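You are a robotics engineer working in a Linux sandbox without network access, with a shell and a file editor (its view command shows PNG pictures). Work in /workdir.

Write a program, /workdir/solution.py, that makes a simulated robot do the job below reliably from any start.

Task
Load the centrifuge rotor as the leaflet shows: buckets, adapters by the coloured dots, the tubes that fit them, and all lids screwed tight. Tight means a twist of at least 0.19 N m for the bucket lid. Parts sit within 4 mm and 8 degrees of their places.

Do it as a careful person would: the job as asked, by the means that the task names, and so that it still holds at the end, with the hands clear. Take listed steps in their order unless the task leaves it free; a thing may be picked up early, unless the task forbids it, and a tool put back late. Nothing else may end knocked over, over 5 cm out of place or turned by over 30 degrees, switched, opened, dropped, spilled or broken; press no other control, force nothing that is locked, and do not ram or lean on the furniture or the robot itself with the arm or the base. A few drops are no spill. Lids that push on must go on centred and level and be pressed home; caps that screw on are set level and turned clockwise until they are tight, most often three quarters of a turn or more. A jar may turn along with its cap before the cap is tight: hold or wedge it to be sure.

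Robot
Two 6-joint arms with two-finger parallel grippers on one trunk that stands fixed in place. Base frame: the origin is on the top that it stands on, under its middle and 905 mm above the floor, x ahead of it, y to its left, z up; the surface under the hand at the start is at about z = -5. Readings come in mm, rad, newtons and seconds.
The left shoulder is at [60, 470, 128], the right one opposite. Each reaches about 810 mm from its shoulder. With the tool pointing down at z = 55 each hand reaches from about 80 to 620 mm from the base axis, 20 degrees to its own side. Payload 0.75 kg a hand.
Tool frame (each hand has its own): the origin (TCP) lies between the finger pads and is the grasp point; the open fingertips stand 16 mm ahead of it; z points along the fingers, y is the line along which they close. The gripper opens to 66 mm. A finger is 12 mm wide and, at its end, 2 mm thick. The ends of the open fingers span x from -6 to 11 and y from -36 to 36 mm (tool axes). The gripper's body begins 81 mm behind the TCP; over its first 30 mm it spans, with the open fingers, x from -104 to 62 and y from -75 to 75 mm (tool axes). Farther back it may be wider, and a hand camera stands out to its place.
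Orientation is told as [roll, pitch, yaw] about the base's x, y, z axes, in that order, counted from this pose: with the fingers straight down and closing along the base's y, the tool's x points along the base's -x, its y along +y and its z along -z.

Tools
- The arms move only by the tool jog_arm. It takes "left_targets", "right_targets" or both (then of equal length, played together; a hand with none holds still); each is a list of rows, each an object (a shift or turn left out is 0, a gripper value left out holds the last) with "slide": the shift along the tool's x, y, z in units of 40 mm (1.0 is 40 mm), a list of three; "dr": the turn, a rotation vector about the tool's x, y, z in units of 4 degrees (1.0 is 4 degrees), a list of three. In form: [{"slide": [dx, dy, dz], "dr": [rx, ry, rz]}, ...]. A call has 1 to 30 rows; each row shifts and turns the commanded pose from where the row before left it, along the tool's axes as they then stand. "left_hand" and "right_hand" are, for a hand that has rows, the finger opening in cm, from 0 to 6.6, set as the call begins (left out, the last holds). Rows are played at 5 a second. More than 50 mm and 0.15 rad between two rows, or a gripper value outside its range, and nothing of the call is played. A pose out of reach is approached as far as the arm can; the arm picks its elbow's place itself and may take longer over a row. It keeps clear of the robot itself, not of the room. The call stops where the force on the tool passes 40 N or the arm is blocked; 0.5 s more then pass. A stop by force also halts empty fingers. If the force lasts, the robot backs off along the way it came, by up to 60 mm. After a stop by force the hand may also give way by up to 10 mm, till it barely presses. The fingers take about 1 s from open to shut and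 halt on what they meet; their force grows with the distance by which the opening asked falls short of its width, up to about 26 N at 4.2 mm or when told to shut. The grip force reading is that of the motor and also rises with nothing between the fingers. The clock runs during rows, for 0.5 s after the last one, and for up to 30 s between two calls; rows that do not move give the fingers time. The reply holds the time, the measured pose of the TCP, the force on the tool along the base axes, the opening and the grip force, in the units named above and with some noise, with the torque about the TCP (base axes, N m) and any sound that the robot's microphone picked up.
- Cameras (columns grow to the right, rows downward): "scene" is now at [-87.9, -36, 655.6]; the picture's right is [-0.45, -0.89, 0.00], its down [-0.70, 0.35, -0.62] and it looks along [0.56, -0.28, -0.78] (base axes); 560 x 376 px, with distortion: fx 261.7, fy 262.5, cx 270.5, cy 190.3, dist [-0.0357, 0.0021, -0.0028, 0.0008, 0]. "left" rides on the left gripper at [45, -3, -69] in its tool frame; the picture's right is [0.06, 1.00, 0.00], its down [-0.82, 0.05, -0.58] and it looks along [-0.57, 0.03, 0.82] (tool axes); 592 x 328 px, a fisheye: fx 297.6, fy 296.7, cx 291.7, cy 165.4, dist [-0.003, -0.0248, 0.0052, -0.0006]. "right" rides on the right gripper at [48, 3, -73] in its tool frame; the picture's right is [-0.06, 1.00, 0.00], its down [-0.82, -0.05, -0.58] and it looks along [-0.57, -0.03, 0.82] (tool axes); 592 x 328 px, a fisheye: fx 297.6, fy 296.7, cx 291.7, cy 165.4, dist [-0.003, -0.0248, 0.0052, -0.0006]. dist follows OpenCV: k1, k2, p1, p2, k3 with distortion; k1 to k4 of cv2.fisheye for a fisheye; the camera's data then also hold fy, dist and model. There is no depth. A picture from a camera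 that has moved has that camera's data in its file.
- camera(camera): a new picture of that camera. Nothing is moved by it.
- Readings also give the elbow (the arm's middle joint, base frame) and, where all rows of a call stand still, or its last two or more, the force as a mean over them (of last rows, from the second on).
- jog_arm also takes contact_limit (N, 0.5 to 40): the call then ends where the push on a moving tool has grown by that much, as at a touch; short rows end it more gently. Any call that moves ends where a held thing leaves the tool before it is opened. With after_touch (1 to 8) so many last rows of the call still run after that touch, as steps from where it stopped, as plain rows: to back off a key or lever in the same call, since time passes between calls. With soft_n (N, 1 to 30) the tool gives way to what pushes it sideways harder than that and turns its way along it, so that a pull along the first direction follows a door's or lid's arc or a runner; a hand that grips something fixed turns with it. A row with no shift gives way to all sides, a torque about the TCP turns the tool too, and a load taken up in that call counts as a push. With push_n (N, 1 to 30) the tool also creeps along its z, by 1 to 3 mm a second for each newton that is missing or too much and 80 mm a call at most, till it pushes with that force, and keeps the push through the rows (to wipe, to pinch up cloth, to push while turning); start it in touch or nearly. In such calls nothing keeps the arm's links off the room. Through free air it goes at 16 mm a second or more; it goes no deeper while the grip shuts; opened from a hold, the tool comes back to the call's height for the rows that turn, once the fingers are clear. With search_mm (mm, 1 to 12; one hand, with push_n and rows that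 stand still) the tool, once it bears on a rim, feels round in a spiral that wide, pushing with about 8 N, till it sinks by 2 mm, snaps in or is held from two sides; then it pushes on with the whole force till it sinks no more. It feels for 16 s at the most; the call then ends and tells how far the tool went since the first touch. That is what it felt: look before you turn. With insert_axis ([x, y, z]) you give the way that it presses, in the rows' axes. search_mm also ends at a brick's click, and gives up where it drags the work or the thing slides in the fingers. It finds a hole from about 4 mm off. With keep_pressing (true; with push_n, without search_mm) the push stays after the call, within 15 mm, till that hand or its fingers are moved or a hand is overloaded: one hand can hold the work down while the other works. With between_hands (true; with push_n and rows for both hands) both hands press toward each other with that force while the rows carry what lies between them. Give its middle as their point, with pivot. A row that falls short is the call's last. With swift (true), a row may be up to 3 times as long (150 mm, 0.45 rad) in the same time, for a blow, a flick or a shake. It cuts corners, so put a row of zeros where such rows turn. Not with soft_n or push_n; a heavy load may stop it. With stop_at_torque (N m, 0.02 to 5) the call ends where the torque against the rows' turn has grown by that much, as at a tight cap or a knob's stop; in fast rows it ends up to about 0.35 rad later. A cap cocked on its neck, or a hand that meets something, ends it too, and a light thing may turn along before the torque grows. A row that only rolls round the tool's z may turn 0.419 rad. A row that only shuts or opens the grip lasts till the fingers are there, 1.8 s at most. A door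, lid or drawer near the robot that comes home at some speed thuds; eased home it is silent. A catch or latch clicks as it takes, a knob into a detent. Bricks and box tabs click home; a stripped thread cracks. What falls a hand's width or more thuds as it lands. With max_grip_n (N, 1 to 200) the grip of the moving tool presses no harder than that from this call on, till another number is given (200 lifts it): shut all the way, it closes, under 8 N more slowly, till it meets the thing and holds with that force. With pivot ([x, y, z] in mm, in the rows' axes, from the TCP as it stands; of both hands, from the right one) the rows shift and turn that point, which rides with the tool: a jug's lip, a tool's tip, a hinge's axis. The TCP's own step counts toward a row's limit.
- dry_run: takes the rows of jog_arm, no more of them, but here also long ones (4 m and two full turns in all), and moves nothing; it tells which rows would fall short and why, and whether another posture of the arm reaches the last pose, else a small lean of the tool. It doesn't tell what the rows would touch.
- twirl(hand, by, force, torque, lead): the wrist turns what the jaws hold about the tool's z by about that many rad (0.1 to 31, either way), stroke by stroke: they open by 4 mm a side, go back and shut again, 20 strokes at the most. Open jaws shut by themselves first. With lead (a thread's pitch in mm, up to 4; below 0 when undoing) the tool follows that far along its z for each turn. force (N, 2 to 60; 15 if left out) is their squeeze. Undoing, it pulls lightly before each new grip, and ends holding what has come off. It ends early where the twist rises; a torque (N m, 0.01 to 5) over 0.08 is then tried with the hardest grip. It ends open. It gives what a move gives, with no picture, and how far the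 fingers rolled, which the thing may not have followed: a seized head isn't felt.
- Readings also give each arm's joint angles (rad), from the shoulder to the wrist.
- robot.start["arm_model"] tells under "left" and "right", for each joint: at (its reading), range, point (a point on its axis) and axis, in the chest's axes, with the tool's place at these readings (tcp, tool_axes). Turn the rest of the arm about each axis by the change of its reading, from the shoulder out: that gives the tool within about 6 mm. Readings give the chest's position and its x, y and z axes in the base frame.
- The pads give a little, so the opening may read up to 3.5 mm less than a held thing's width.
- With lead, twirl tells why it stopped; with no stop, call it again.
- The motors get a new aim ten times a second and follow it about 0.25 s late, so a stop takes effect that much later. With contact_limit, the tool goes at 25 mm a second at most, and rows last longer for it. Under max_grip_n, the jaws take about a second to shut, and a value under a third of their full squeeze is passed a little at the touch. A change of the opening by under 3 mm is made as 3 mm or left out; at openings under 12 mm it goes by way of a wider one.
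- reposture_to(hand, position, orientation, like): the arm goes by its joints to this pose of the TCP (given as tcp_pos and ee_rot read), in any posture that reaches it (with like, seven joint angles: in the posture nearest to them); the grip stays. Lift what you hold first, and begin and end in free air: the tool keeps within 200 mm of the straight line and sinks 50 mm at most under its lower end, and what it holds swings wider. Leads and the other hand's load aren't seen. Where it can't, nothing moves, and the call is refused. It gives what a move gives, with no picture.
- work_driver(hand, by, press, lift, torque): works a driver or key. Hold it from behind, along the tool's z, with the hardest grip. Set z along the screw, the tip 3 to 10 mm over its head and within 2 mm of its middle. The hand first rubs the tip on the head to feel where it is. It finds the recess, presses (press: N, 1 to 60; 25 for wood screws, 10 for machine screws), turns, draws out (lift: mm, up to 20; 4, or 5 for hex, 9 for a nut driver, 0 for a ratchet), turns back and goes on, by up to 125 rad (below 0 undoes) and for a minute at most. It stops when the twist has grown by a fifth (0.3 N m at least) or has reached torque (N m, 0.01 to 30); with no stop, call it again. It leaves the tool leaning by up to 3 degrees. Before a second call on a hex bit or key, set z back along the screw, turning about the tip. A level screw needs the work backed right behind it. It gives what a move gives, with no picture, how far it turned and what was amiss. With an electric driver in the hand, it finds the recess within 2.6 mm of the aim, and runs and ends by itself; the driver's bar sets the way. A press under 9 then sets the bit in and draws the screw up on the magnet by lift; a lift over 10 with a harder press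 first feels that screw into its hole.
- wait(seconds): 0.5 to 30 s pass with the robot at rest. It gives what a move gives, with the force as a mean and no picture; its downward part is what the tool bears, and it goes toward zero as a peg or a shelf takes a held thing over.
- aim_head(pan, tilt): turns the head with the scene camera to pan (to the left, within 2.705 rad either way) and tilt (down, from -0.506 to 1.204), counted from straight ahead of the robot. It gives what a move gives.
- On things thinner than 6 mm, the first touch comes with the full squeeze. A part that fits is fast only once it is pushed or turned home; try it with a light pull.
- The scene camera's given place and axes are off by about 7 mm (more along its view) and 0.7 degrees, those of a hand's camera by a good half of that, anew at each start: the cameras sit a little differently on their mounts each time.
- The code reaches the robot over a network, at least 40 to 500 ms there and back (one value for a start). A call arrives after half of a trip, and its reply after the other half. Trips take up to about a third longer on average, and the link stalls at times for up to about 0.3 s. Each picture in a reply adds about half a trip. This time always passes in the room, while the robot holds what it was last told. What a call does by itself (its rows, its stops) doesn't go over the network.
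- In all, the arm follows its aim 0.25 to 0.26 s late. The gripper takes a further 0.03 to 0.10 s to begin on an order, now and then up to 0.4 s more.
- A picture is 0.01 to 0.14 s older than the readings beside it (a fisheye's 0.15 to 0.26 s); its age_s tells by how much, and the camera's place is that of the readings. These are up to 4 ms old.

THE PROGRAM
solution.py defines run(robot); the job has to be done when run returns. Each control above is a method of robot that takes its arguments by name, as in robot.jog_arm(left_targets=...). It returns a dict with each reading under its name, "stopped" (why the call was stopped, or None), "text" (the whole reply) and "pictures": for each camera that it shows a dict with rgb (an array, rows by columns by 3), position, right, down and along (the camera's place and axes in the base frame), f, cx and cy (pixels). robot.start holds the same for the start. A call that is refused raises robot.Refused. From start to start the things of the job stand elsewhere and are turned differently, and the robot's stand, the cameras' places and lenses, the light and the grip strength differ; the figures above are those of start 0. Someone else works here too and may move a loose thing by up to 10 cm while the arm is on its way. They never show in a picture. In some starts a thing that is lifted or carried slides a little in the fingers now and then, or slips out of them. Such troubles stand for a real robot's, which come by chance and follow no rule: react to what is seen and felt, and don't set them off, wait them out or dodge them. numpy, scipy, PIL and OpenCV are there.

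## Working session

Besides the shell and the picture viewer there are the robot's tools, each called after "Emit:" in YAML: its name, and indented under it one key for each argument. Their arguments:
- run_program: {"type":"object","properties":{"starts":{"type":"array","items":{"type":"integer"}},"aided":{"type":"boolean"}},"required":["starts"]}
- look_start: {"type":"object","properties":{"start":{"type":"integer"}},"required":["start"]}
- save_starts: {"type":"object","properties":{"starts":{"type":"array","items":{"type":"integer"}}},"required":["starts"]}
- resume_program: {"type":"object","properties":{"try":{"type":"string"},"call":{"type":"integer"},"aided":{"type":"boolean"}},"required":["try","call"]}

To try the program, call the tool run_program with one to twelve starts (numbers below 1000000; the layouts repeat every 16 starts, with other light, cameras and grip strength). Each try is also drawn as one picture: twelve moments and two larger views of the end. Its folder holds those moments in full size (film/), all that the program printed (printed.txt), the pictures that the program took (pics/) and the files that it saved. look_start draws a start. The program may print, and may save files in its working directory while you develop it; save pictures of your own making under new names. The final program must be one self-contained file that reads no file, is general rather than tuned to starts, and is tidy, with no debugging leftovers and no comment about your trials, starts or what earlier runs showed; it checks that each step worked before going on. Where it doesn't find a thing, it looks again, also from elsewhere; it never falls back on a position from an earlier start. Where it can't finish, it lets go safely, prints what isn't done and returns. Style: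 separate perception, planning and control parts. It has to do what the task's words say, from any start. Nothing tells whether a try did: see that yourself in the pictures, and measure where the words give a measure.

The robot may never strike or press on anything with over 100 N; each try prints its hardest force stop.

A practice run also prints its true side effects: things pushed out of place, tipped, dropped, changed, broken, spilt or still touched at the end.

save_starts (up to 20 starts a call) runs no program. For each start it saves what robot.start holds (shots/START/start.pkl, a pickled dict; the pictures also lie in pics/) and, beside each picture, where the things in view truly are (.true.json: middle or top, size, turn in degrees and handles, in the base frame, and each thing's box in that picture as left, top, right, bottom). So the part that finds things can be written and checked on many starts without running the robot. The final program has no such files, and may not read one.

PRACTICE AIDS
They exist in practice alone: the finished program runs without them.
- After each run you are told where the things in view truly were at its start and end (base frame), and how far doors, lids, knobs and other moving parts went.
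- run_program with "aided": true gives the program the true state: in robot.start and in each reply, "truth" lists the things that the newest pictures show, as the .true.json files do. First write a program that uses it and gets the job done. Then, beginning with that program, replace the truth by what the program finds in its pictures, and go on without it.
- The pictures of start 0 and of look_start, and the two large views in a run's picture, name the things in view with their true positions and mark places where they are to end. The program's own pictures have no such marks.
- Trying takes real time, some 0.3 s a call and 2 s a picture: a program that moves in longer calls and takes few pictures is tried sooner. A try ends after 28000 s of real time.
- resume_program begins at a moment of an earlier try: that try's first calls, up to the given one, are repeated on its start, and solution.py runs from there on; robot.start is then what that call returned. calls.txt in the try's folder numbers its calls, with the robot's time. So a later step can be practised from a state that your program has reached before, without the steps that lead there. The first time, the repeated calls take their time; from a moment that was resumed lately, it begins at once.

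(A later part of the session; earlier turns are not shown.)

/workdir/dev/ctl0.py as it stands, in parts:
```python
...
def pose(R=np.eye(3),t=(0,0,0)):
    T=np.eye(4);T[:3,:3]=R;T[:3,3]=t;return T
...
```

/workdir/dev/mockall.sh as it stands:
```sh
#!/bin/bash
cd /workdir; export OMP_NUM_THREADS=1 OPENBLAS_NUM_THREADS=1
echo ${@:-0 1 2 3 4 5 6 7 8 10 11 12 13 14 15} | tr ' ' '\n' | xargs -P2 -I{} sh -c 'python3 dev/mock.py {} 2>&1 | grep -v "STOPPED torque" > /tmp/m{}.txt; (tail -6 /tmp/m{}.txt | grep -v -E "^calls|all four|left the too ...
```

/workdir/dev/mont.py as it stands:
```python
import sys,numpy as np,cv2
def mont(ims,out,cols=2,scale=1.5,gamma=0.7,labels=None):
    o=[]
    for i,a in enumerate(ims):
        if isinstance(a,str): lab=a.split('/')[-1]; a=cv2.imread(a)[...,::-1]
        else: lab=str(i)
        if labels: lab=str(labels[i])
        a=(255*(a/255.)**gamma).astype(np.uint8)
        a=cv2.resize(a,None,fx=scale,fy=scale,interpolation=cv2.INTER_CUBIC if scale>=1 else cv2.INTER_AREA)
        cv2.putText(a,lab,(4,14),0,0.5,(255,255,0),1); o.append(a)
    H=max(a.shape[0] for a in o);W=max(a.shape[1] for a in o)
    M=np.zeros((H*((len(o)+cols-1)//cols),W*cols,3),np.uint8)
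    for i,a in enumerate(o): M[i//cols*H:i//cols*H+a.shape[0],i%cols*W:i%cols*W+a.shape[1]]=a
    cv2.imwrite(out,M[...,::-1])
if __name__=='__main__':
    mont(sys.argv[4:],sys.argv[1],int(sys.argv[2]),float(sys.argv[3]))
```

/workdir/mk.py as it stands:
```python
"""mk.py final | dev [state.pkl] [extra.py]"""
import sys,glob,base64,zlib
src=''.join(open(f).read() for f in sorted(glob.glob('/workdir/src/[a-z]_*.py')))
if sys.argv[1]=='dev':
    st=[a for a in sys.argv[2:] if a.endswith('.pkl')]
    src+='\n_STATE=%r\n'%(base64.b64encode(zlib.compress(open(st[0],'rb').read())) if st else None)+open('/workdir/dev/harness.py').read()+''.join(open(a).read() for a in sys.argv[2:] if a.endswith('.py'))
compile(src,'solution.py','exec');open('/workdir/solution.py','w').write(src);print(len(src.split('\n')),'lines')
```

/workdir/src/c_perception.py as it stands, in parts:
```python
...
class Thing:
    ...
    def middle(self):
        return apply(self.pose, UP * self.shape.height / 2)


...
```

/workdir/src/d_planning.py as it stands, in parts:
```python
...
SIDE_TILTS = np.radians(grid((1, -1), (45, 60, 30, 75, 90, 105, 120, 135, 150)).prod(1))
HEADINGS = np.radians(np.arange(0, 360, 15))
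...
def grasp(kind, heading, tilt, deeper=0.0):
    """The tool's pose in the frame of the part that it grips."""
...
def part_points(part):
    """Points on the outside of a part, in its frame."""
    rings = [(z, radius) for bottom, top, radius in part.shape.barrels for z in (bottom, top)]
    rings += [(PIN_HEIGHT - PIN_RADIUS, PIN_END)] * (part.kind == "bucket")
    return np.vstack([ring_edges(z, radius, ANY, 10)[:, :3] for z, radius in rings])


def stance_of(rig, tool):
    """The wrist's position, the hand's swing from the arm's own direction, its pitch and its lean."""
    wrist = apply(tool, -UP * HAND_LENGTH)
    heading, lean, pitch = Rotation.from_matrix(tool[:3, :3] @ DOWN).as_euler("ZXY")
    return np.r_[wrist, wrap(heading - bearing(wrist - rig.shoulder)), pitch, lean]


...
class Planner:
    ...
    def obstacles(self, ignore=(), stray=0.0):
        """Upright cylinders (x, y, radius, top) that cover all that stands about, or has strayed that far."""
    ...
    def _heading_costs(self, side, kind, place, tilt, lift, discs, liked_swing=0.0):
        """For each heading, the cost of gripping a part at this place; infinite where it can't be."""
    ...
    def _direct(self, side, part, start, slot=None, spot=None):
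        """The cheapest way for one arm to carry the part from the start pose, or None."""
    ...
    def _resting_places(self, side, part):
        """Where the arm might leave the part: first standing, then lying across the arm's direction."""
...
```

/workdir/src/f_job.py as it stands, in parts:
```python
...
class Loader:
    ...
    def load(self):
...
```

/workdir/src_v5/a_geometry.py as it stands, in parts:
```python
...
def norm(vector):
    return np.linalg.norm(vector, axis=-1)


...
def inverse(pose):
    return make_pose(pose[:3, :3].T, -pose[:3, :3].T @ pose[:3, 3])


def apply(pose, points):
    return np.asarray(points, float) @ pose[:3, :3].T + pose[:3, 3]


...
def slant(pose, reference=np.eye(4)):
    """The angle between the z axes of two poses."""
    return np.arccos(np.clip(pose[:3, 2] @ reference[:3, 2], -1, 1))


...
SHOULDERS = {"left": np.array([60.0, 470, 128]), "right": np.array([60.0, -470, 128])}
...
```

```bash
cd /workdir && python3 mk.py dev && time dev/mockall.sh
```

```text
2169 lines
start 0 robot s 903 cpu 18 in rotor 16 turns [9.27, 9.27, 9.25, 9.27]
r:bu0>2 r:bu0>0 r:bu0>1 r:bu10>3 r:bl0>0 r:bl0>2 r:ye0>3 r:ye0>1 r:wi0>0 r:wi0>2 r:sl0>3 r:sl0>1 r:li0>3 r:li0>0 r:li10>1 l:li0>T1 r:li0>2 
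start 1 robot s 994 cpu 23 in rotor 16 turns [9.27, 9.27, 9.27, 9.27]
r:bu0>2 r:bu0>0 r:bu10>1 l:bu0>T1 r:bu0>3 r:bl0>2 r:bl0>0 r:ye0>1 r:ye0>3 r:wi0>2 r:wi0>0 r:sl0>1 r:sl0>3 r:li0>0 r:li0>3 l:li0>T1 r:li0>2 l:li0>T1 r:li0>1 
start 3 robot s 868 cpu 13 in rotor 16 turns [9.27, 9.27, 9.27, 9.27]
r:bu0>2 r:bu0>0 r:bu0>1 r:bu0>3 r:ye0>3 r:bl0>0 r:bl0>2 r:ye0>1 r:wi0>0 r:wi0>2 r:sl0>3 r:sl0>1 r:li0>2 r:li0>0 r:li0>3 r:li0>1 
start 2 robot s 1000 cpu 22 in rotor 16 turns [9.27, 9.27, 9.27, 9.27]
r:bu0>2 r:bu0>0 r:bu0>1 l:bu0>T1 r:bu0>3 r:ye0>3 r:bl0>0 r:bl0>2 r:ye0>1 r:sl0>3 r:sl0>1 r:wi0>0 r:wi0>2 r:li0>1 r:li0>2 l:li0>T1 r:li0>3 l:li0>T1 r:li0>0 
start 4 robot s 909 cpu 16 in rotor 16 turns [9.27, 9.27, 9.27, 9.27]
r:bu0>2 r:bu0>0 r:bu0>1 r:bu5>3 r:ye0>1 r:ye0>3 r:bl0>0 r:bl0>2 r:wi0>0 r:wi0>2 r:sl0>1 r:sl0>3 r:li0>0 r:li0>3 r:li0>2 l:li0>T1 r:li0>1 
start 6 robot s 987 cpu 14 in rotor 16 turns [9.27, 9.25, 9.27, 9.27]
l:bu5>3 l:bu0>2 l:bu0>0 l:bu0>1 r:ye0>T1 l:bl15>0 r:ye10>3 r:ye0>T1 l:ye0>1 r:bl0>2 r:wi35>0 r:sl30>1 r:sl15>3 r:wi10>2 l:li10>3 l:li0>2 l:li0>0 l:li0>1 
start 5 robot s 1061 cpu 36 in rotor 16 turns [9.25, 9.27, 9.27, 9.27]
r:bu25>T1 r:bu10>0 l:bu0>T1 r:bu20>3 l:bu25>2 l:bu0>1 r:bl15>0 r:bl0>2 r:ye0>1 r:ye0>3 r:wi20>0 r:sl10>1 r:sl5>3 r:wi0>2 r:li15>0 l:li0>T1 l:li5>1 r:li0>2 l:li0>T1 r:li0>3 
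start 7 robot s 909 cpu 18 in rotor 16 turns [9.27, 9.27, 9.25, 9.27]
r:bu0>2 r:bu0>0 r:bu0>1 r:bu10>3 r:bl0>0 r:bl0>2 r:ye0>1 r:ye0>3 r:wi0>0 r:wi0>2 r:sl0>1 r:sl0>3 r:li0>3 r:li0>0 r:li10>2 l:li0>T1 r:li0>1 
start 10 robot s 922 cpu 11 in rotor 16 turns [9.27, 9.27, 9.25, 9.27]
l:bu5>3 l:bu0>2 l:bu0>0 l:bu0>1 r:ye15>1 l:bl15>0 r:ye0>3 r:bl0>2 r:wi25>0 r:sl25>1 r:sl10>3 r:wi0>2 l:li10>3 l:li0>2 l:li0>0 l:li0>1 
start 8 robot s 1034 cpu 24 in rotor 16 turns [9.25, 9.27, 9.25, 9.25]
r:bu20>3 l:bu0>T1 r:bu15>2 l:bu10>0 l:bu0>1 r:bl10>0 r:ye0>1 r:ye0>3 r:bl0>2 r:wi15>0 r:sl5>1 r:wi0>2 r:sl0>3 r:li10>0 l:li0>T1 l:li5>1 r:li10>3 l:li10>T1 r:li10>2 
start 11 robot s 907 cpu 17 in rotor 16 turns [9.27, 9.27, 9.25, 9.27]
r:bu0>2 r:bu0>0 r:bu0>1 r:bu10>3 r:bl0>0 r:bl0>2 r:ye0>3 r:ye0>1 r:wi0>0 r:wi0>2 r:sl0>3 r:sl0>1 r:li0>3 r:li0>0 r:li10>1 l:li0>T1 r:li0>2 
start 12 robot s 901 cpu 19 in rotor 16 turns [9.27, 9.27, 9.25, 9.27]
r:bu0>2 r:bu0>0 r:bu0>1 r:bu15>3 r:bl0>2 r:ye0>1 r:ye0>3 r:bl0>0 r:wi0>2 r:wi0>0 r:sl0>1 r:sl0>3 r:li0>2 r:li0>1 r:li10>0 l:li0>T1 r:li0>3 
start 13 robot s 865 cpu 17 in rotor 16 turns [9.27, 9.27, 9.27, 9.25]
r:bu0>2 r:bu0>0 r:bu0>1 r:bu0>3 r:ye0>1 r:ye0>3 r:bl0>0 r:bl0>2 r:wi0>0 r:wi0>2 r:sl0>1 r:sl0>3 r:li0>3 r:li0>0 r:li0>1 r:li0>2 
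start 14 robot s 951 cpu 25 in rotor 16 turns [9.27, 9.27, 9.27, 9.27]
r:bu0>2 r:bu0>1 r:bu0>0 r:bu15>3 r:ye0>1 r:bl0>2 r:bl0>0 r:ye0>3 r:wi0>2 r:wi0>0 r:sl0>1 r:sl0>3 r:li0>3 r:li0>0 l:li0>T1 r:li0>2 l:li0>T1 r:li0>1 
start 15 robot s 942 cpu 25 in rotor 16 turns [9.27, 9.27, 9.27, 9.25]
r:bu0>2 r:bu0>0 r:bu0>1 r:bu15>3 r:ye0>3 r:bl0>2 r:bl0>0 r:ye0>1 r:sl0>3 r:sl0>1 r:wi0>2 r:wi0>0 r:li0>1 r:li0>2 l:li0>T1 r:li0>3 l:li0>T1 r:li0>0 
real	2m35.518s
user	4m57.199s
sys	0m0.647s
```

```bash
cd /workdir && cat dev/mock.py | head -220; cat dev/harness.py
```

```text
"""mock.py START... : kinematic stand-in for the robot, with perfect perception; runs solution.py (dev build)"""
import sys,os,pickle,json,glob,time
import numpy as np
def one(tag):
    start,*events=tag.split('_');start=int(start)
    d=f'/tmp/mock{tag}';os.system('rm -rf '+d);os.makedirs(d,exist_ok=True);os.chdir(d)
    import types;M=types.ModuleType('solm');sys.modules['solm']=M;G=M.__dict__
    exec(compile(open('/workdir/solution.py').read(),'solution.py','exec'),G);globals().update({k:v for k,v in G.items() if not k.startswith('__')})
    st=pickle.load(open(f'/workdir/shots/{start}/start.pkl','rb'));rng=np.random.default_rng(start)
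    cache=f'/tmp/mocktruth{start}.pkl'
    if not os.path.exists(cache):
        T=json.load(open(glob.glob(f'/workdir/shots/{start}/pics/*scene*.true.json')[0]));T=T if isinstance(T,list) else T['things']
        b=[t for t in T if t['name']=='rotor bucket'];yaw=np.radians(b[0]['yaw']);yaw=(yaw+np.pi/4)%(np.pi/2)-np.pi/4
        LAY=[('bucket',0,170),('bucket',90,170),('bucket',0,270),('bucket',90,270),('lid',-90,170),('lid',-90,265),('lid',-45,360),('lid',45,360),('blue adapter',-61,-165),('yellow adapter',29,-165),('blue adapter',29,-245),('yellow adapter',-61,-245),('wide tube',-93,-335),('slim tube',-31,-335),('slim tube',31,-335),('wide tube',93,-335)]
        P=np.array([t['centre'][:2] for t in T if t['name'] in('rotor bucket','bucket lid','tube adapter')]);L=np.array([(rot_z(yaw)@[u,v,0])[:2] for _,u,v in LAY])
        c=min((P[0]-l for l in L),key=lambda c:norm(P[:,None]-(L+c)).min(1).sum())
        pickle.dump([('rotor',make_pose(rot_z(yaw+np.pi/4),(*c,0)))]+[(k,make_pose(rot_z(yaw),(*(c+l),4*k.endswith('tube')))) for (k,_,_),l in zip(LAY,L)],open(cache,'wb'))
    class B: pass
    bodies=[]
    for k,p in pickle.load(open(cache,'rb')): b=B();b.kind,b.pose,b.turn=k,p,0;bodies.append(b)
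    rotor=bodies[0]
    def floor(b,pose):
        if slant(pose)>0.5: return -1e9
        z=4*b.kind.endswith('tube')
        if norm(pose[:2,3]-rotor.pose[:2,3])<90: z={'bucket':12,'lid':85.5-3*b.turn/2/np.pi}.get(b.kind,16 if 'adapter' in b.kind else 22)
        return z
    class R:
        class Refused(Exception): pass
        def __init__(s):
            s.start=st;s.r={k:v for k,v in st.items() if k not in('pictures','truth')};s.q={};s.C={};s.held={};s.t=0;s.n=0
            for h in SHOULDERS:
                s.q[h]=backward(shift(*-SHOULDERS[h])@make_pose(Rotation.from_euler('xyz',st[h+'_ee_rot']).as_matrix()@DOWN,st[h+'_tcp_pos']));s.C[h]=forward(command_for(s.q[h],0));s.held[h]=None
        def tool(s,h): return shift(*SHOULDERS[h])@forward(s.q[h])
        def reply(s,stopped=None):
            s.n+=1
            for h in SHOULDERS:
                if events and s.held[h] and s.held[h][0].kind.startswith(events[0][:2]) and s.held[h][0].pose[2,3]>70:
                    b=s.held[h][0];s.held[h]=None;s.r[h+'_grip_width']=0;stopped='stopped in row 1: the held thing left the tool';e=events.pop(0);rg=np.random.default_rng(int(e[3:] or 0))
                    while 1:
                        p=b.pose[:2,3]+rg.normal(size=2)*70
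                        if 130<p[0]<rotor.pose[0,3]+130 and all(norm(p-o.pose[:2,3])>SHAPES[o.kind].radius+SHAPES[b.kind].height/2+5+20*o.kind.endswith('tube') for o in bodies if o is not b): break
                    b.pose=rested(b.kind,shift(*p)@spin(rg.uniform(0,7))@{'s':np.eye(4),'u':make_pose(DOWN),'l':LYING}[e[2]]@shift(z=-SHAPES[b.kind].height/2))
            for h in SHOULDERS:
                T=s.tool(h);s.r[h+'_tcp_pos']=T[:3,3].round(1);s.r[h+'_ee_rot']=Rotation.from_matrix(T[:3,:3]@DOWN).as_euler('xyz').round(3)
            s.r.update(time=s.t,stopped=stopped,text='');return dict(s.r)
        def camera(s,camera): s.n+=1;return dict(pictures={camera:st['pictures'][camera]},text='',stopped=None)
        def aim_head(s,pan,tilt): return s.reply()
        def wait(s,seconds): return s.reply()
        def jog_arm(s,**k):
            h='left' if 'left_targets' in k else 'right';rows=k[h+'_targets'];assert 1<=len(rows)<=30;json.dumps(k);s.t+=.7+.2*len(rows);stop=None
            if h+'_hand' in k:
                w=k[h+'_hand']*10;assert 0<=w<=66.01;b=s.held[h] and s.held[h][0]
                if b and w>2*SHAPES[b.kind].radius:
                    s.held[h]=None
                    b.pose=make_pose(rot_z(bearing(b.pose[:,0])),(*b.pose[:2,3],floor(b,b.pose))) if slant(b.pose)<.5 else rested(b.kind,b.pose)
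                elif not b:
                    for b in bodies[1:]:
                        p=apply(inverse(b.pose)@s.tool(h),[2,0,9])
                        if w<2*SHAPES[b.kind].radius and norm(p[:2])<9 and 0<p[2]<SHAPES[b.kind].height and (not s.held[h] or 2*SHAPES[b.kind].radius>2*SHAPES[s.held[h][0].kind].radius): s.held[h]=(b,inverse(s.tool(h))@b.pose)
                s.r[h+'_grip_width']=2*SHAPES[s.held[h][0].kind].radius if s.held[h] else w
            tq=0
            for r in rows:
                step=np.r_[np.array(r.get('slide',[0,0,0]))*40,np.radians(np.array(r.get('dr',[0,0,0]))*4)]
                if norm(step[:3])>50 or norm(step[3:])>.15: raise s.Refused('row too long')
                s.C[h]=s.C[h]@nudged(np.eye(4),step);sag,band=joint_give(s.q[h]);c=backward(s.C[h])+sag
                s.q[h]=np.clip(s.q[h],c-band*1.05,c+band*1.05)
                if s.held[h]:
                    b,rel=s.held[h];p=s.tool(h)@rel
                    if b.kind=='lid' and floor(b,p)>50 and p[2,3]<floor(b,p)+1.5: b.turn=min(b.turn-offset(p,b.pose)[5],9.45)
                    if p[2,3]<floor(b,p): s.q[h]=backward(shift(z=floor(b,p)-p[2,3])@forward(s.q[h]));p=s.tool(h)@rel
                    b.pose=p;tq0=s.r[h+'_wrist_torque'][2];tq=max(b.turn-8.85,0)*.8+.04
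                    if tq-tq0>k.get('stop_at_torque',9): stop='torque';s.C[h]=forward(s.q[h]);break
            s.r[h+'_wrist_torque']=[0,0,tq];return s.reply(stop)
    robot=R()
    def vinit(self,picture,rig,reading,opening=None): self.rig,self.reading=rig,reading
    def observe(self,view,sought=()):
        out={}
        for t in self.things:
            if t.lost: continue
            b=min((b for b in bodies if b.kind==t.kind),key=lambda b:norm(b.pose[:3,3]-t.pose[:3,3]));ok=norm(b.pose[:3,3]-t.pose[:3,3])<20 and slant(b.pose,t.pose)<.4
            out[t]=.9 if ok else .05
            if ok: t.misses=0;t.pose=b.pose if t.kind in('rotor',) or (t.kind=='bucket' and t.pose[:3,0]@b.pose[:3,0]>0) else b.pose@spin(np.pi if t.kind=='bucket' else bearing((inverse(b.pose)@t.pose)[:,0]))
            elif not(t.held or t.seated): t.misses+=.7
        return out
    def search(self,view,kind,spots,ways=0): return [b.pose for b in bodies if b.kind==kind and norm(spots-b.pose[:2,3]).min()<30 and not any(t.kind==kind and not t.lost and norm(t.pose[:3,3]-b.pose[:3,3])<15 for t in self.things)]
    View.__init__=vinit;World.observe=observe;World.search=search;View.blank=World.aim_pins=World.reconsider=lambda *a:None
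    class NP: dump=staticmethod(lambda o,f:'state' in f.name and pickle.dump(o,f))
    G['_pk']=NP
    t0=time.time();G['run'](robot)
    print('start',tag,'robot s %.0f'%robot.t,'cpu %.0f'%(time.time()-t0),'in rotor',sum(norm(b.pose[:2,3]-rotor.pose[:2,3])<90 for b in bodies[1:]),'turns',[round(float(b.turn),2) for b in bodies if b.kind=='lid'])
if __name__=='__main__':
    for s in sys.argv[1:]: one(s)


# ---------------- development harness (not part of the final program)
import pickle as _pk, sys as _sys, types as _ty, time as _tm, base64 as _b64, zlib as _zl, os as _os, functools as _ft, traceback as _tb
np.set_printoptions(precision=1,suppress=True,linewidth=220)
_m=_ty.ModuleType('sol');_sys.modules['sol']=_m
for _k,_v in list(globals().items()):
    if isinstance(_v,type) and _v.__module__==Shape.__module__ and _k!='Shape': _v.__module__='sol';setattr(_m,_k,_v)
Shape.__module__='sol';_m.Shape=Shape
_NAME={'bucket':'rotor bucket','lid':'bucket lid','blue adapter':'tube adapter','yellow adapter':'tube adapter','wide tube':'wide culture tube','slim tube':'slim culture tube'}
class _D: calls=0;depth=0;L=None;nv=0;truth={};log=[];t0=_tm.time()
_LOG=open('trace.txt','w',buffering=1)
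def _p(*a):
    print('%4d'%_D.calls,'  '*_D.depth,*a,file=_LOG)
    if a[0] in('SOUND','SETBACK'): print(_D.calls,*[str(x)[:60] for x in a[1:]])
def _true(t):
    T=[x for x in _D.L.link.readings.get('truth',[]) if x['name']==_NAME.get(t.kind)]
    if not T: return ''
    x=min(T,key=lambda x:norm(t.middle-x['centre']))
    return 'est-true %s tilt %.1f/%s yaw %.0f'%(t.middle-x['centre'],np.degrees(slant(t.pose)),x['tilt'],(np.degrees(bearing(t.pose[:,0]))-x['yaw']+90)%180-90 if t.kind=='bucket' else x['yaw'])
_call=Link.call
def _c(self,name,**k):
    r=_call(self,name,**k);_D.calls+=1
    _D.log.append((_D.calls,name,k,{a:b for a,b in r.items() if a!='pictures'}))
    if r.get('stopped'): _p('STOPPED',r['stopped'][11:18],r['stopped'].split(':')[1][:50] if ':' in r['stopped'] else r['stopped'])
    if 'left the tool' in str(r.get('stopped')) and 'truth' in r and _D.L.active.load:
        t=_D.L.active.load;_p('SOUND','DROP',t.kind,'from',t.middle,'hand x',_D.L.active.tool[:2,0])
    for l in r['text'].split('\n'):
        if 'sound' in l or 'heard' in l: _p('SOUND',l)
    return r
Link.call=_c
Link.__getstate__=lambda s:dict(readings={k:v for k,v in s.readings.items() if k!='pictures'})
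_vi=View.__init__
def _v(self,picture,rig,reading,opening=None): _vi(self,picture,rig,reading,opening);self.args=(picture,rig,reading,opening)
View.__init__=_v
_ob=World.observe
def _o(self,view,sought=()):
    _D.nv+=1;_os.makedirs('obs',exist_ok=True);_pk.dump((self,view.args,list(sought),_D.L.link.readings.get('truth')),open('obs/%03d.pkl'%_D.nv,'wb'))
    b={t:t.pose for t in sought};m=_ob(self,view,sought)
    _p('obs %d'%_D.nv,' '.join('%s%s %.2f'%(t.kind[:2],'*'*(t in sought),x) for t,x in m.items()),'sag',view.rig.values[18:21])
    for t in sought: d=offset(t.pose,b[t]);_p('   ',t.kind,'moved',d[:3],np.degrees(d[3:]),'at',t.pose[:3,3],_true(t))
    return m
World.observe=_o
_rc=World.reconsider
def _r(self,view,things,motions):
    b=things[-1].pose;r=_rc(self,view,things,motions)
    if b is not things[-1].pose: d=offset(things[-1].pose,b);_p('NOTE','reconsidered',things[-1].kind,d[:3],np.degrees(d[3:]))
    return r
World.reconsider=_r
_se=World.search
def _s(self,view,kind,spots,*attitudes):
    _D.nv+=1;_os.makedirs('obs',exist_ok=True);_pk.dump((self,view.args,[],_D.L.link.readings.get('truth')),open('obs/%03d.pkl'%_D.nv,'wb'))
    P=_se(self,view,kind,spots,*attitudes);_p('obs %d search'%_D.nv,kind,spots.mean(0),*['%s ax %s'%(apply(p,UP*SHAPES[kind].height/2),p[:3,2]) for p in P[:4]]);return P
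World.search=_s
_at=Arm.attempt
def _a(self,poses,**k):
    r=_at(self,poses,**k);e=offset(self.tool,poses[-1]);_D.log.append((_D.calls,'ctl',self.side,[self.rig.joints(p) for p in poses],self.joints,self.drag))
    _p('go',self.side[0],len(poses),self.tool[:3,3],'err',e[:3],np.degrees(e[3:]),'q6 %.0f'%np.degrees(self.joints[5]),'F',self.reading('wrist_force'),'Tz %.2f w %.1f'%(self.twist,self.opening),*(('foot %.1f'%self.load.pose[2,3],_true(self.load)) if self.load else ()));return r
Arm.attempt=_a
def _trace(name):
    f=getattr(Loader,name)
    def g(self,*a,**k):
        _D.L=self;mv=[x for x in a if isinstance(x,Move)]
        if name=='advance':
            _os.makedirs('state',exist_ok=True);_pk.dump((self,_D.calls),open('state/%04d.pkl'%_D.calls,'wb'))
        _p('>',name,*(['%s %s tilt %.0f cost %.2f slot %s'%(m.side,m.part.kind,np.degrees(m.tilt),m.cost,m.slot.quarter if m.slot else (m.spot[:2,3].round().tolist()+[round(float(m.spot[2,2]))])) for m in mv] if name=='take' else []),*([x.kind for x in a if isinstance(x,Thing)]),*(['t=%.0f wall %.0f'%(self.link.readings['time'],_tm.time()-_D.t0)] if name=='advance' else []));_D.depth+=1
        try:
            r=f(self,*a,**k)
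            if name=='screw': _p('turned %.0f'%np.degrees(a[1].turned),a[1].tight)
            if name=='inspect_slot':
                for t in a[1].parts: _p('slot',t.kind,(inverse(a[1].frame)@t.pose)[:3,3],_true(t))
            return r
        except (Setback,Unfinished) as e:
            if not hasattr(e,'told'): e.told=1;_p('SETBACK',e)
            raise
        finally: _D.depth-=1
    setattr(Loader,name,g)
for _n in 'prepare survey calibrate advance take insert set_down screw tighten line_up inspect_slot recover find_again find_in_slot find_on_bench find_rotor straighten withdraw'.split():
    if hasattr(Loader,_n): _trace(_n)
_run=run
def run(robot):
    if _STATE:
        def init(self,robot):
            L,_D.calls=_pk.loads(_zl.decompress(_b64.b64decode(_STATE)));self.__dict__.update(L.__dict__);self.link.robot=robot;_D.L=self
        Loader.__init__=init;Loader.prepare=lambda s:None
    try: _run(robot)
    except Exception: print(_tb.format_exc())
    finally: _pk.dump(_D.log,open('log.pkl','wb'));print('calls',_D.calls,'wall',round(_tm.time()-_D.t0))
```

```bash
cd /workdir && time dev/mockall.sh 3_buu_yeu_wil_lil 13_liu5_lil6 0_bul_bll_sll_lil 7_bus_yel3_wil2_liu2 6_bul1_bll2_sll3_lil4 10_bul5_yel6_wil7_liu8 2>&1 | cut -c1-400
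```

```text
163 no part for the next step can be brought to the rotor
Not done, because no part for the next step can be brought to the rotor: place 1 lacks its blue adapter, wide tube, lid; place 2 lacks its yellow adapter, slim tube, lid; place 3 lacks its blue adapter, wide tube, lid; place 4 lacks its bucket, yellow adapter, slim tube, lid
start 3_buu_yeu_wil_lil robot s 284 cpu 14 in rotor 3 turns [0.0, 0.0, 0.0, 0.0]
r:bu0>2 r:bl0>T1 r:bu0>2 r:bu0>0 r:bu0>1 
start 13_liu5_lil6 robot s 988 cpu 31 in rotor 16 turns [9.27, 9.27, 9.27, 9.27]
r:bu0>2 r:bu0>0 r:bu0>1 r:bu0>3 r:ye0>1 r:ye0>3 r:bl0>0 r:bl0>2 r:wi0>0 r:wi0>2 r:sl0>1 r:sl0>3 r:li0>3 r:li135>T0 r:li60>T1 r:li0>3 r:li0>0 r:li0>1 r:li0>2 
start 0_bul_bll_sll_lil robot s 1274 cpu 50 in rotor 16 turns [9.27, 9.27, 9.25, 9.27]
r:bu0>2 r:bl0>T1 r:bu0>2 r:bu0>0 r:bu10>1 r:bu75>T0 r:bu-45>T1 r:bu0>3 r:bl0>0 r:bl75>T1 r:bl0>0 r:bl0>2 r:ye0>3 r:ye0>1 r:wi0>0 r:wi0>2 r:sl0>3 r:sl-90>1 r:sl0>3 r:li0>3 r:li-75>T0 r:li-45>T1 r:li0>3 r:li10>1 r:li0>0 l:li0>T1 r:li0>2 
start 6_bul1_bll2_sll3_lil4 robot s 1381 cpu 30 in rotor 16 turns [9.27, 9.25, 9.27, 9.27]
l:bu5>3 r:bu45>T1 r:bu0>2 l:bu10>3 l:bu0>0 l:bu0>1 r:ye0>T1 l:bl15>0 l:bl105>T0 l:bl60>T1 l:bl0>0 r:ye10>3 r:ye0>T1 l:ye0>1 r:bl0>2 r:wi35>0 r:sl30>1 r:sl-90>3 r:sl30>1 r:wi10>2 l:li10>3 r:li-45>T1 r:li5>3 l:li0>2 l:li0>0 l:li0>1 
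start 7_bus_yel3_wil2_liu2 robot s 1238 cpu 75 in rotor 16 turns [9.27, 9.27, 9.25, 9.27]
r:bu0>2 r:bu0>2 r:bu0>0 r:bu0>1 r:bu10>3 r:bl0>0 r:bl0>2 r:ye0>1 r:ye45>T1 r:ye0>1 r:ye0>3 r:wi0>0 r:wi-90>T0 r:wi-60>0 r:wi0>2 r:sl0>1 r:sl0>3 r:li0>3 r:li0>3 r:li10>2 r:li-135>T0 r:li60>T1 r:li0>0 l:li0>T1 r:li0>1 
167 no part for the next step can be brought to the rotor
Not done, because no part for the next step can be brought to the rotor: place 1 lacks its blue adapter, wide tube, lid; place 2 lacks its bucket, yellow adapter, slim tube, lid; place 3 lacks its blue adapter, wide tube, lid; place 4 lacks its yellow adapter, slim tube, lid
start 10_bul5_yel6_wil7_liu8 robot s 303 cpu 14 in rotor 3 turns [0.0, 0.0, 0.0, 0.0]
l:bu5>3 r:ye0>T1 l:bu5>3 l:bu0>2 l:bu0>0 
real	1m49.983s
user	3m34.805s
sys	0m0.477s
```

```bash
cd /workdir && cat dev/regress.py dev/regsum.py dev/t_right.py; ls runs | tail -30
```

```text
"""regress.py TAG RUN... : replays observe() on the stored pictures -> /tmp/reg_TAG.pkl"""
import os;os.environ['OMP_NUM_THREADS']=os.environ['OPENBLAS_NUM_THREADS']='1'
exec(open('/workdir/dev/lib.py').read())
cv2.setNumThreads(1)
def one(run):
    out=[]
    for f in sorted(glob.glob(f'/workdir/runs/{run}/obs/*.pkl')):
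        n=int(f[-7:-4]);w,v,s,T=load_obs(run,n);m=w.observe(v,s)
        o=w._outlines(v,w._in_camera(v,np.zeros(len(w.covariance))),m)
        for t in o:
            c=[x for x in T or [] if x['name']==NAME.get(t.kind)]
            x=min(c,key=lambda x:norm(t.middle-x['centre'])) if c else None
            out.append(dict(run=run,n=n,i=w.things.index(t),kind=t.kind,hand=v.lens.fisheye,sought=t in s,held=t.held,seated=t.seated,match=m[t],count=len(o[t].cues),err=t.middle-x['centre'] if x else np.full(3,np.nan),tilt=np.degrees(slant(t.pose))-(x['tilt'] if x else 0)))
    return out
if __name__=='__main__':
    from multiprocessing import Pool
    with Pool(2) as p: R=sum(p.map(one,sys.argv[2:],1),[])
    pickle.dump(R,open(f'/tmp/reg_{sys.argv[1]}.pkl','wb'))
import pickle,sys,numpy as np
np.set_printoptions(precision=2,suppress=True)
for tag in sys.argv[1:]:
    R=pickle.load(open(f'/tmp/reg_{tag}.pkl','rb'));print('==',tag)
    bias={r:np.nanmedian([x['err'] for x in R if x['run']==r and x['seated'] and x['sought']],0) for r in {x['run'] for x in R}}
    for k in('bucket','adapter','tube','lid'):
        s=''
        for st in('loose','held','seated'):
            X=[x for x in R if x['sought'] and x['kind'].endswith(k) and st==('held' if x['held'] else 'seated' if x['seated'] else 'loose')]
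            m=np.array([x['match'] for x in X]);e=np.array([np.linalg.norm((x['err']-bias[x['run']])[:2]) for x in X]);t=np.abs([x['tilt'] for x in X])
            s+=' | %s m %s e %s t %.1f'%(st,np.percentile(m,[0,3,50]),np.nanpercentile(e,[50,97]),np.percentile(t,97))
        print(k[:4],s)
"""coverage of the righting planner over random fallen poses"""
import os;os.environ['OMP_NUM_THREADS']=os.environ['OPENBLAS_NUM_THREADS']='1'
exec(open('/workdir/dev/lib.py').read())
def one(seed):
    rg=np.random.default_rng(seed);st=[0,3,5,6][seed%4];F=sorted(glob.glob(f'/tmp/mock{st}/state/*'))
    while 1:
        L,_=pickle.load(open(F[rg.integers(len(F))],'rb'));P=L.planner;lv=min(len(s.parts) for s in L.slots)
        if lv<4: break
    S=[s for s in L.slots if len(s.parts)==lv];part=rg.choice([t for t in L.world.things if not t.seated and t.kind in[s.wanted for s in S]]);part.astray=True
    att='u' if rg.random()<.2 and not part.is_tube else 'l';c=part.middle[:2]+(L.rotor.middle[:2]-part.middle[:2])*rg.random()*.7
    while 1:
        p=c+rg.normal(size=2)*60;part.pose=rested(part.kind,shift(*p)@spin(rg.uniform(0,7))@{'u':make_pose(DOWN),'l':LYING}[att]@shift(z=-part.shape.height/2))
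        d=P.obstacles([part]);pts=apply(part.pose,part_points(part));uv=apply(inverse(P.tray),pts)
        if (norm(np.r_[pts,[part.middle]][:,None,:2]-d[:,:2])-d[:,2]).min()>1 and (abs(uv[:,:2])<TRAY_HALF).all(): break
    out='%d %s %s uv %s d %.0f:'%(st,part.kind,att,apply(inverse(P.tray),part.middle)[:2].round(),min(norm(part.middle[:2]-s[:2]) for s in SHOULDERS.values()));t0=time.time()
    for _ in range(9):
        ms=[m for s in S if (m:=P.best_move(s,[part],dict(left=0,right=0)))]
        if not ms:
            ok=[(sd[0],round(np.degrees(t))) for sd in P.rigs for t in SIDE_TILTS if np.isfinite(P._heading_costs(sd,part.kind,part.pose,t,60,d)).any()]
            ok2=[(sd[0],round(np.degrees(t))) for sd in P.rigs for t in SIDE_TILTS if np.isfinite(P._heading_costs(sd,part.kind,part.pose,t,60,d[:1])).any()]
            return 0,out+' takes %s free %s gap %.0f'%(' '.join('%s%d'%x for x in ok),len(ok2),(norm(pts[:,None,:2]-d[:,:2])-d[:,2]).min())
        m=max(ms,key=lambda m:m.cost)
        if m.part is not part: out+=' cC';m.part.pose=m.spot;continue
        out+=' %s%.0f>%s'%(m.side[0],np.degrees(m.tilt),'slot' if m.slot else 'up' if m.spot[2,2]>.5 else 'lie')
        if m.slot or m.spot[2,2]>.5: return 1,out+' %.0fs'%(time.time()-t0)
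        part.pose=m.spot@spin(m.put-m.take)
    return 0,out+' LOOP'
if __name__=='__main__':
    from multiprocessing import Pool
    with Pool(2) as p: R=p.map(one,range(int(sys.argv[1])),1)
    print(sum(r[0] for r in R),'of',len(R));print('\n'.join(r[1] for r in R if not r[0]))
    import collections;print(collections.Counter(r[1].split()[1][:2]+r[1].split(' uv')[0][-2:]+''.join(x[1:] for x in r[1].split(':')[1].split()[:-1]).replace('-','') for r in R if r[0]).most_common(),max(float(r[1].split()[-1][:-1]) for r in R if r[0]))
018_start13
018_start14
018_start15
018_start2
018_start3
018_start6
018_start7
018_start8
019_start48
019_start49
019_start50
019_start51
019_start52
019_start53
019_start54
019_start55
019_start56
019_start58
019_start60
019_start62
020_start0
020_start10
020_start11
020_start12
020_start13
020_start14
020_start15
020_start2
020_start6
020_start7
```

```bash
cd /workdir && cat dev/lib.py | head -30; cat > dev/t_mockfail.py <<'E'
exec(open('/workdir/dev/lib.py').read())
for tag in sys.argv[1:]:
    F=sorted(glob.glob(f'/tmp/mock{tag}/state/*'));L,_=pickle.load(open(F[-1],'rb'));P=L.planner
    for part in L.world.things:
        if slant(part.pose)>.5:
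            d=P.obstacles([part]);pts=apply(part.pose,part_points(part))
            print(tag,part.kind,'mid',part.middle.round(),'uv',apply(inverse(P.tray),part.middle).round(),'axis',part.pose[:3,2].round(2),'dist',{s:norm(part.middle[:2]-SHOULDERS[s][:2]).round() for s in SHOULDERS},'gap',(norm(pts[:,None,:2]-d[:,:2])-d[:,2]).min())
            print(' ok',[(sd[0],round(np.degrees(t))) for sd in P.rigs for t in SIDE_TILTS if np.isfinite(P._heading_costs(sd,part.kind,part.pose,t,60,d)).any()])
            print(' free',[(sd[0],round(np.degrees(t))) for sd in P.rigs for t in SIDE_TILTS if np.isfinite(P._heading_costs(sd,part.kind,part.pose,t,60,d[:1])).any()])
            print(' others',[(t.kind[:2],apply(inverse(P.tray),t.middle)[:2].round().tolist()) for t in L.world.things if not t.seated])
E
python3 dev/t_mockfail.py 3_buu_yeu_wil_lil 10_bul5_yel6_wil7_liu8; time python3 dev/t_right.py 100
```

```text
import glob,pickle,sys,time,json
for _f in sorted(glob.glob('/workdir/src/[a-z]_*.py')): exec(compile(open(_f).read(),_f,'exec'))
sys.path.insert(0,'/workdir/dev')
from mont import mont
np.set_printoptions(precision=2,suppress=True,linewidth=220)
def given(p):
    u,_,v=np.linalg.svd(np.array([p['right'],p['down'],p['along']]).T);return make_pose(u@v,p['position'])
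def readtool(r,h): return make_pose(Rotation.from_euler('xyz',r[h+'_ee_rot']).as_matrix()@DOWN,r[h+'_tcp_pos'])
def overlay(view,world,scale=1.6,gamma=.7):
    a=cv2.resize((255*(np.clip(view.image,0,255)/255.)**gamma).astype(np.uint8),None,fx=scale,fy=scale,interpolation=cv2.INTER_CUBIC)
    s=world._in_camera(view,np.zeros(len(world.covariance)))
    for t,o in world._outlines(view,s,world.things).items():
        for p in o.pixels: cv2.circle(a,tuple(np.round(((p+.5)*scale-.5)*16).astype(int).tolist()),10,(255,0,0),-1,cv2.LINE_AA,4)
    return a
def truth_of(s):
    T=json.load(open(glob.glob(f'/workdir/shots/{s}/pics/*scene*.true.json')[0]));return T if isinstance(T,list) else T.get('things',T)
NAME={'bucket':'rotor bucket','lid':'bucket lid','blue adapter':'tube adapter','yellow adapter':'tube adapter','wide tube':'wide culture tube','slim tube':'slim culture tube'}
def survey0(w,v):
    out=''
    for kind,n in WANTED.items():
        spots=grid(np.arange(150,520,8),np.arange(-520,520,8)) if kind=='rotor' else spots_around(w.things[0].middle,220,460,4)
        P=w.search(v,kind,spots);out+=' %s %d'%(kind[:4],len(P)) if len(P)!=n else ''
        for p in P[:n]: t=w.add(kind,p);w.loosen_resting(t,20)
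    return out
import types as _ty
_m=_ty.ModuleType('sol');_m.__dict__.update({k:v for k,v in globals().items() if isinstance(v,type)});sys.modules['sol']=_m
def load_obs(run,n):
    w,args,sought,truth=pickle.load(open(f'/workdir/runs/{run}/obs/%03d.pkl'%n,'rb'))
    for t in w.things:
        t.shape=SHAPES[t.kind];t.is_tube=t.kind.endswith('tube')
3_buu_yeu_wil_lil bucket mid [ 203. -443.   39.] uv [-140.  -90.   39.] axis [ 0.  0. -1.] dist {'left': np.float64(924.0), 'right': np.float64(145.0)} gap 25.636166013933916
 ok [('r', 150), ('r', -150)]
 free [('r', 120), ('r', -120), ('r', 135), ('r', -135), ('r', 150), ('r', -150)]
 others [('ro', [0.0, 0.0]), ('bl', [112.0, -153.0]), ('bl', [32.0, -245.0]), ('ye', [31.0, -165.0]), ('ye', [-58.0, -246.0]), ('wi', [-89.0, -336.0]), ('wi', [97.0, -334.0]), ('sl', [-27.0, -335.0]), ('sl', [35.0, -335.0]), ('bu', [-140.0, -90.0]), ('li', [-92.0, 169.0]), ('li', [-93.0, 264.0]), ('li', [-49.0, 359.0]), ('li', [41.0, 361.0])]
10_bul5_yel6_wil7_liu8 bucket mid [ 376. -106.   24.] uv [ 129. -118.   24.] axis [-0.84  0.54  0.  ] dist {'left': np.float64(656.0), 'right': np.float64(482.0)} gap 27.032105709537696
 ok [('r', 75), ('r', -75), ('r', 90), ('r', -90), ('r', 105)]
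 free [('l', 45), ('l', -45), ('l', 60), ('l', -60), ('l', -30), ('l', 75), ('r', 45), ('r', -45), ('r', 60), ('r', -60), ('r', -30), ('r', 75), ('r', -75), ('r', 90), ('r', -90), ('r', 105)]
 others [('ro', [0.0, 0.0]), ('bl', [-59.0, -166.0]), ('bl', [32.0, -245.0]), ('ye', [-113.0, -123.0]), ('ye', [-58.0, -246.0]), ('wi', [-89.0, -336.0]), ('wi', [97.0, -334.0]), ('sl', [-27.0, -335.0]), ('sl', [35.0, -335.0]), ('bu', [129.0, -118.0]), ('li', [-92.0, 169.0]), ('li', [-93.0, 264.0]), ('li', [-49.0, 359.0]), ('li', [41.0, 361.0])]
94 of 100
5 bucket l uv [ 56. 123.] d 508: cC takes l-90 free 20 gap 1
3 lid l uv [-100.   90.] d 266: takes  free 14 gap 6
5 bucket l uv [ 69. 144.] d 498: cC cC takes l-90 l105 l-105 free 16 gap 27
6 slim tube l uv [ -79. -141.] d 414: takes  free 13 gap 12
3 bucket l uv [ 92. 107.] d 431: cC takes r-90 r105 r-105 free 10 gap 6
0 slim tube l uv [  17. -268.] d 296: takes  free 5 gap 15
[('li l60>up', 17), ('li l45>up', 10), ('li l75>lie45>up', 6), ('li u120>lie60>up', 4), ('sl l90>slot', 3), ('sl l90>lie75>slot', 3), ('bu lC75>up', 3), ('li u120>lie45>up', 3), ('li l60>lie45>up', 2), ('bu l90>lie75>up', 2), ('sl l105>lie75>slot', 2), ('bu lC60>up', 2), ('bl lC105>lie60>up', 2), ('bu lC75>lie60>up', 2), ('sl l90>lie75>up', 2), ('sl l75>slot', 2), ('sl l60>slot', 2), ('li l75>lie60>up', 1), ('li u135>lie60>up', 1), ('wi l45>slot', 1), ('ye l90>lie75>up', 1), ('wi l75>slot', 1), ('bu l90>up', 1), ('bu lC90>lie75>up', 1), ('wi l90>up', 1), ('bu l90>lie45>up', 1), ('wi l90>slot', 1), ('li l60>lie60>up', 1), ('bu l105>lie60>up', 1), ('bu lC90>lie45>up', 1), ('ye lC90>lie75>up', 1), ('li lC60>up', 1), ('ye u120>lie75>up', 1), ('wi l105>lie90>slot', 1), ('bu uCC120>lie45>up', 1), ('wi l90>lie90>lie75>slot', 1), ('bu l90>lie60>up', 1), ('bu lCC60>up',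 1), ('bu uC135>lie75>up', 1), ('li l90>lie45>up', 1), ('bu l60>up', 1), ('sl l120>lie60>slot', 1), ('ye l45>up', 1), ('sl l75>up', 1)] 28.0
real	2m36.821s
user	5m5.959s
sys	0m0.634s
```

```bash
cd /workdir && cat > dev/t_mockfail2.py <<'E'
exec(open('/workdir/dev/lib.py').read())
tag=sys.argv[1]
F=sorted(glob.glob(f'/tmp/mock{tag}/state/*'));L,_=pickle.load(open(F[-1],'rb'));P=L.planner
part=[p for p in L.world.things if slant(p.pose)>.5][0]
d=P.obstacles([part])
for t in SIDE_TILTS:
    c=P._heading_costs('right',part.kind,part.pose,t,60,d)
    if np.isfinite(c).any(): print('take',np.degrees(t),np.degrees(HEADINGS[np.isfinite(c)]),[np.degrees(stance_of(P.rigs['right'],part.pose@grasp(part.kind,h,t))[3:]).round() for h in HEADINGS[np.isfinite(c)]])
for place in P._resting_places('right',part):
    m=P._direct('right',part,part.pose,spot=place)
    print(apply(inverse(P.tray),place[:3,3]).round(),place[:3,2].round(1),m and np.degrees(m.tilt),[round(np.degrees(t)) for t in SIDE_TILTS if np.isfinite(P._heading_costs('right',part.kind,place,t,60,d)).any()])
E
python3 dev/t_mockfail2.py 10_bul5_yel6_wil7_liu8
```

```text
take 75.0 [  0. 330. 345.] [array([89., 15.,  0.]), array([ 88.,  15., -30.]), array([ 89.,  15., -15.])]
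take -75.0 [150.] [array([-91., -15.,  30.])]
take 90.0 [  0.  15. 330. 345.] [array([95.,  0.,  0.]), array([95.,  0., 15.]), array([ 97.,   0., -30.]), array([ 96.,   0., -15.])]
take -90.0 [150.] [array([-83.,   0.,  30.])]
take 105.00000000000001 [330.] [array([107., -15., -30.])]
[  99. -120.    0.] [0. 0. 1.] None [45, 30, -30]
[  84. -196.    0.] [0. 0. 1.] None [45, 30, -30]
[  10. -150.    0.] [0. 0. 1.] None [45, -45, 30, -30]
[  49. -118.   24.] [ 0.8 -0.6  0. ] -90.0 [-90, 105, -105]
[ 119. -154.   24.] [-0.8  0.6  0. ] 105.00000000000001 [105]
```

```bash
cd /workdir && cp -r src src_v6 && (time python3 dev/regress.py v6 019_start53 019_start54) 2>&1 | grep real && mv src src_tmp && cp -r src_v5 src && python3 dev/regress.py v5 019_start53 019_start54; rm -rf src && mv src_tmp src && python3 dev/regsum.py v5 v6
```

```text
real	0m40.091s
== v5
buck  | loose m [0.58 0.59 0.71] e [0.84 2.08] t 0.1 | held m [0.66 0.7  0.78] e [1.01 2.01] t 0.6 | seated m [0.71 0.71 0.78] e [0.53 0.88] t 1.0
adap  | loose m [0.97 0.98 1.  ] e [0.9 1.2] t 0.2 | held m [0.95 0.96 0.97] e [0.55 1.15] t 0.5 | seated m [0.91 0.91 0.95] e [0.52 1.12] t 0.4
tube  | loose m [0.77 0.79 0.87] e [1.06 1.72] t 0.4 | held m [0.74 0.75 0.83] e [0.81 2.1 ] t 0.9 | seated m [0.73 0.75 0.89] e [0.82 0.98] t 0.5
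lid  | loose m [0.01 0.02 0.73] e [ 0.9  66.05] t 2.2 | held m [0.5  0.5  0.63] e [0.7  1.62] t 2.4 | seated m [0.46 0.5  0.55] e [0.55 1.73] t 1.7
== v6
buck  | loose m [0.58 0.59 0.71] e [0.84 2.08] t 0.1 | held m [0.66 0.7  0.78] e [1.01 2.01] t 0.6 | seated m [0.71 0.71 0.78] e [0.53 0.88] t 1.0
adap  | loose m [0.97 0.98 1.  ] e [0.83 1.2 ] t 0.2 | held m [0.95 0.96 0.97] e [0.55 1.15] t 0.5 | seated m [0.91 0.91 0.95] e [0.52 1.12] t 0.4
tube  | loose m [0.77 0.79 0.87] e [1.06 1.69] t 0.4 | held m [0.74 0.75 0.83] e [0.81 2.1 ] t 0.9 | seated m [0.73 0.75 0.89] e [0.82 0.98] t 0.5
lid  | loose m [0.01 0.02 0.73] e [ 0.9  66.05] t 2.2 | held m [0.5  0.5  0.63] e [0.7  1.62] t 2.4 | seated m [0.46 0.5  0.55] e [0.55 1.73] t 1.7
```

```bash
cd /workdir && cat dev/x_drop.py && python3 mk.py dev dev/x_drop.py
```

```text
_TAB={0: ([350.9, 54.7, 231.5, 337.7, -247.4, 233.5, -87.9, -36.0, 655.6], 'bu ye wi li'), 2: ([335.4, 114.0, 227.5, 323.0, -144.4, 227.6, -78.1, -25.1, 663.1], 'bu bl sl li'), 3: ([290.5, 17.2, 234.7, 395.9, -469.7, 230.6, -103.0, -40.6, 643.8], 'bu bu bl li'), 6: ([326.0, 391.2, 314.8, 300.1, -469.8, 325.7, -77.2, -1.0, 658.7], 'bl sl li'), 7: ([275.0, 93.2, 283.1, 315.2, -162.2, 228.7, -87.5, -40.3, 658.9], 'ye wi li'), 8: ([311.7, 279.8, 302.0, 401.7, -597.5, 218.4, -87.1, -4.9, 646.8], 'bl ye sl'), 10: ([329.8, 427.2, 316.3, 300.2, -470.1, 325.4, -77.8, -1.8, 657.9], 'wi sl li'), 11: ([349.8, 55.5, 227.1, 290.7, -202.5, 308.9, -91.1, -42.6, 656.2], 'sl wi li'), 12: ([330.4, 128.4, 234.0, 311.8, -168.2, 234.3, -88.0, -34.6, 653.6], 'wi li li'), 13: ([290.4, -0.8, 225.2, 395.5, -469.8, 223.4, -104.5, -44.8, 645.1], 'li li'), 14: ([346.3, 77.3, 235.4, 318.5, -155.7, 236.1, -80.7, -29.5, 661.3], 'li li'), 15: ([327.2, 136.0, 228.2, 349.6, -230.4, 250.6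, -93.9, -26.0, 644.8], 'sl li')}
_run1=run
def run(robot):
    key=np.r_[robot.start['left_tcp_pos'],robot.start['right_tcp_pos'],robot.start['pictures']['scene']['position']]
    s=min(_TAB,key=lambda s:norm(key-_TAB[s][0]));_D.ev=_TAB[s][1].split();_D.rg=np.random.default_rng(s+100);_D.arm=False;_run1(robot)
_tv=Loader.travel
def _t(self,arm,goal,opening=None):
    _D.arm=bool(arm.load and _D.ev and arm.load.kind.startswith(_D.ev[0]) and not arm.load.astray and not hasattr(arm.load,'dropped'))
    try: return _tv(self,arm,goal,opening)
    finally: _D.arm=False
Loader.travel=_t
_jg=Arm._jog
def _j(self,rows,**o):
    if not _D.arm: return _jg(self,rows,**o)
    _D.arm=False;_D.ev.pop(0);self.load.dropped=1;n=int(_D.rg.uniform(.12,.45)*len(rows))+1
    _jg(self,rows[:n],**o);self.link.call('jog_arm',**{self.side+'_targets':[{}],self.side+'_hand':6.6});self.link.call('wait',seconds=1)
    self.link.call('jog_arm',**{self.side+'_targets':[{}],self.side+'_hand':0});_p('SOUND','DEVDROP',self.load.kind,self.load.pose[:3,3],self.opening)
    return 'stopped in row 1: the held thing left the tool'
Arm._jog=_j
2189 lines
```

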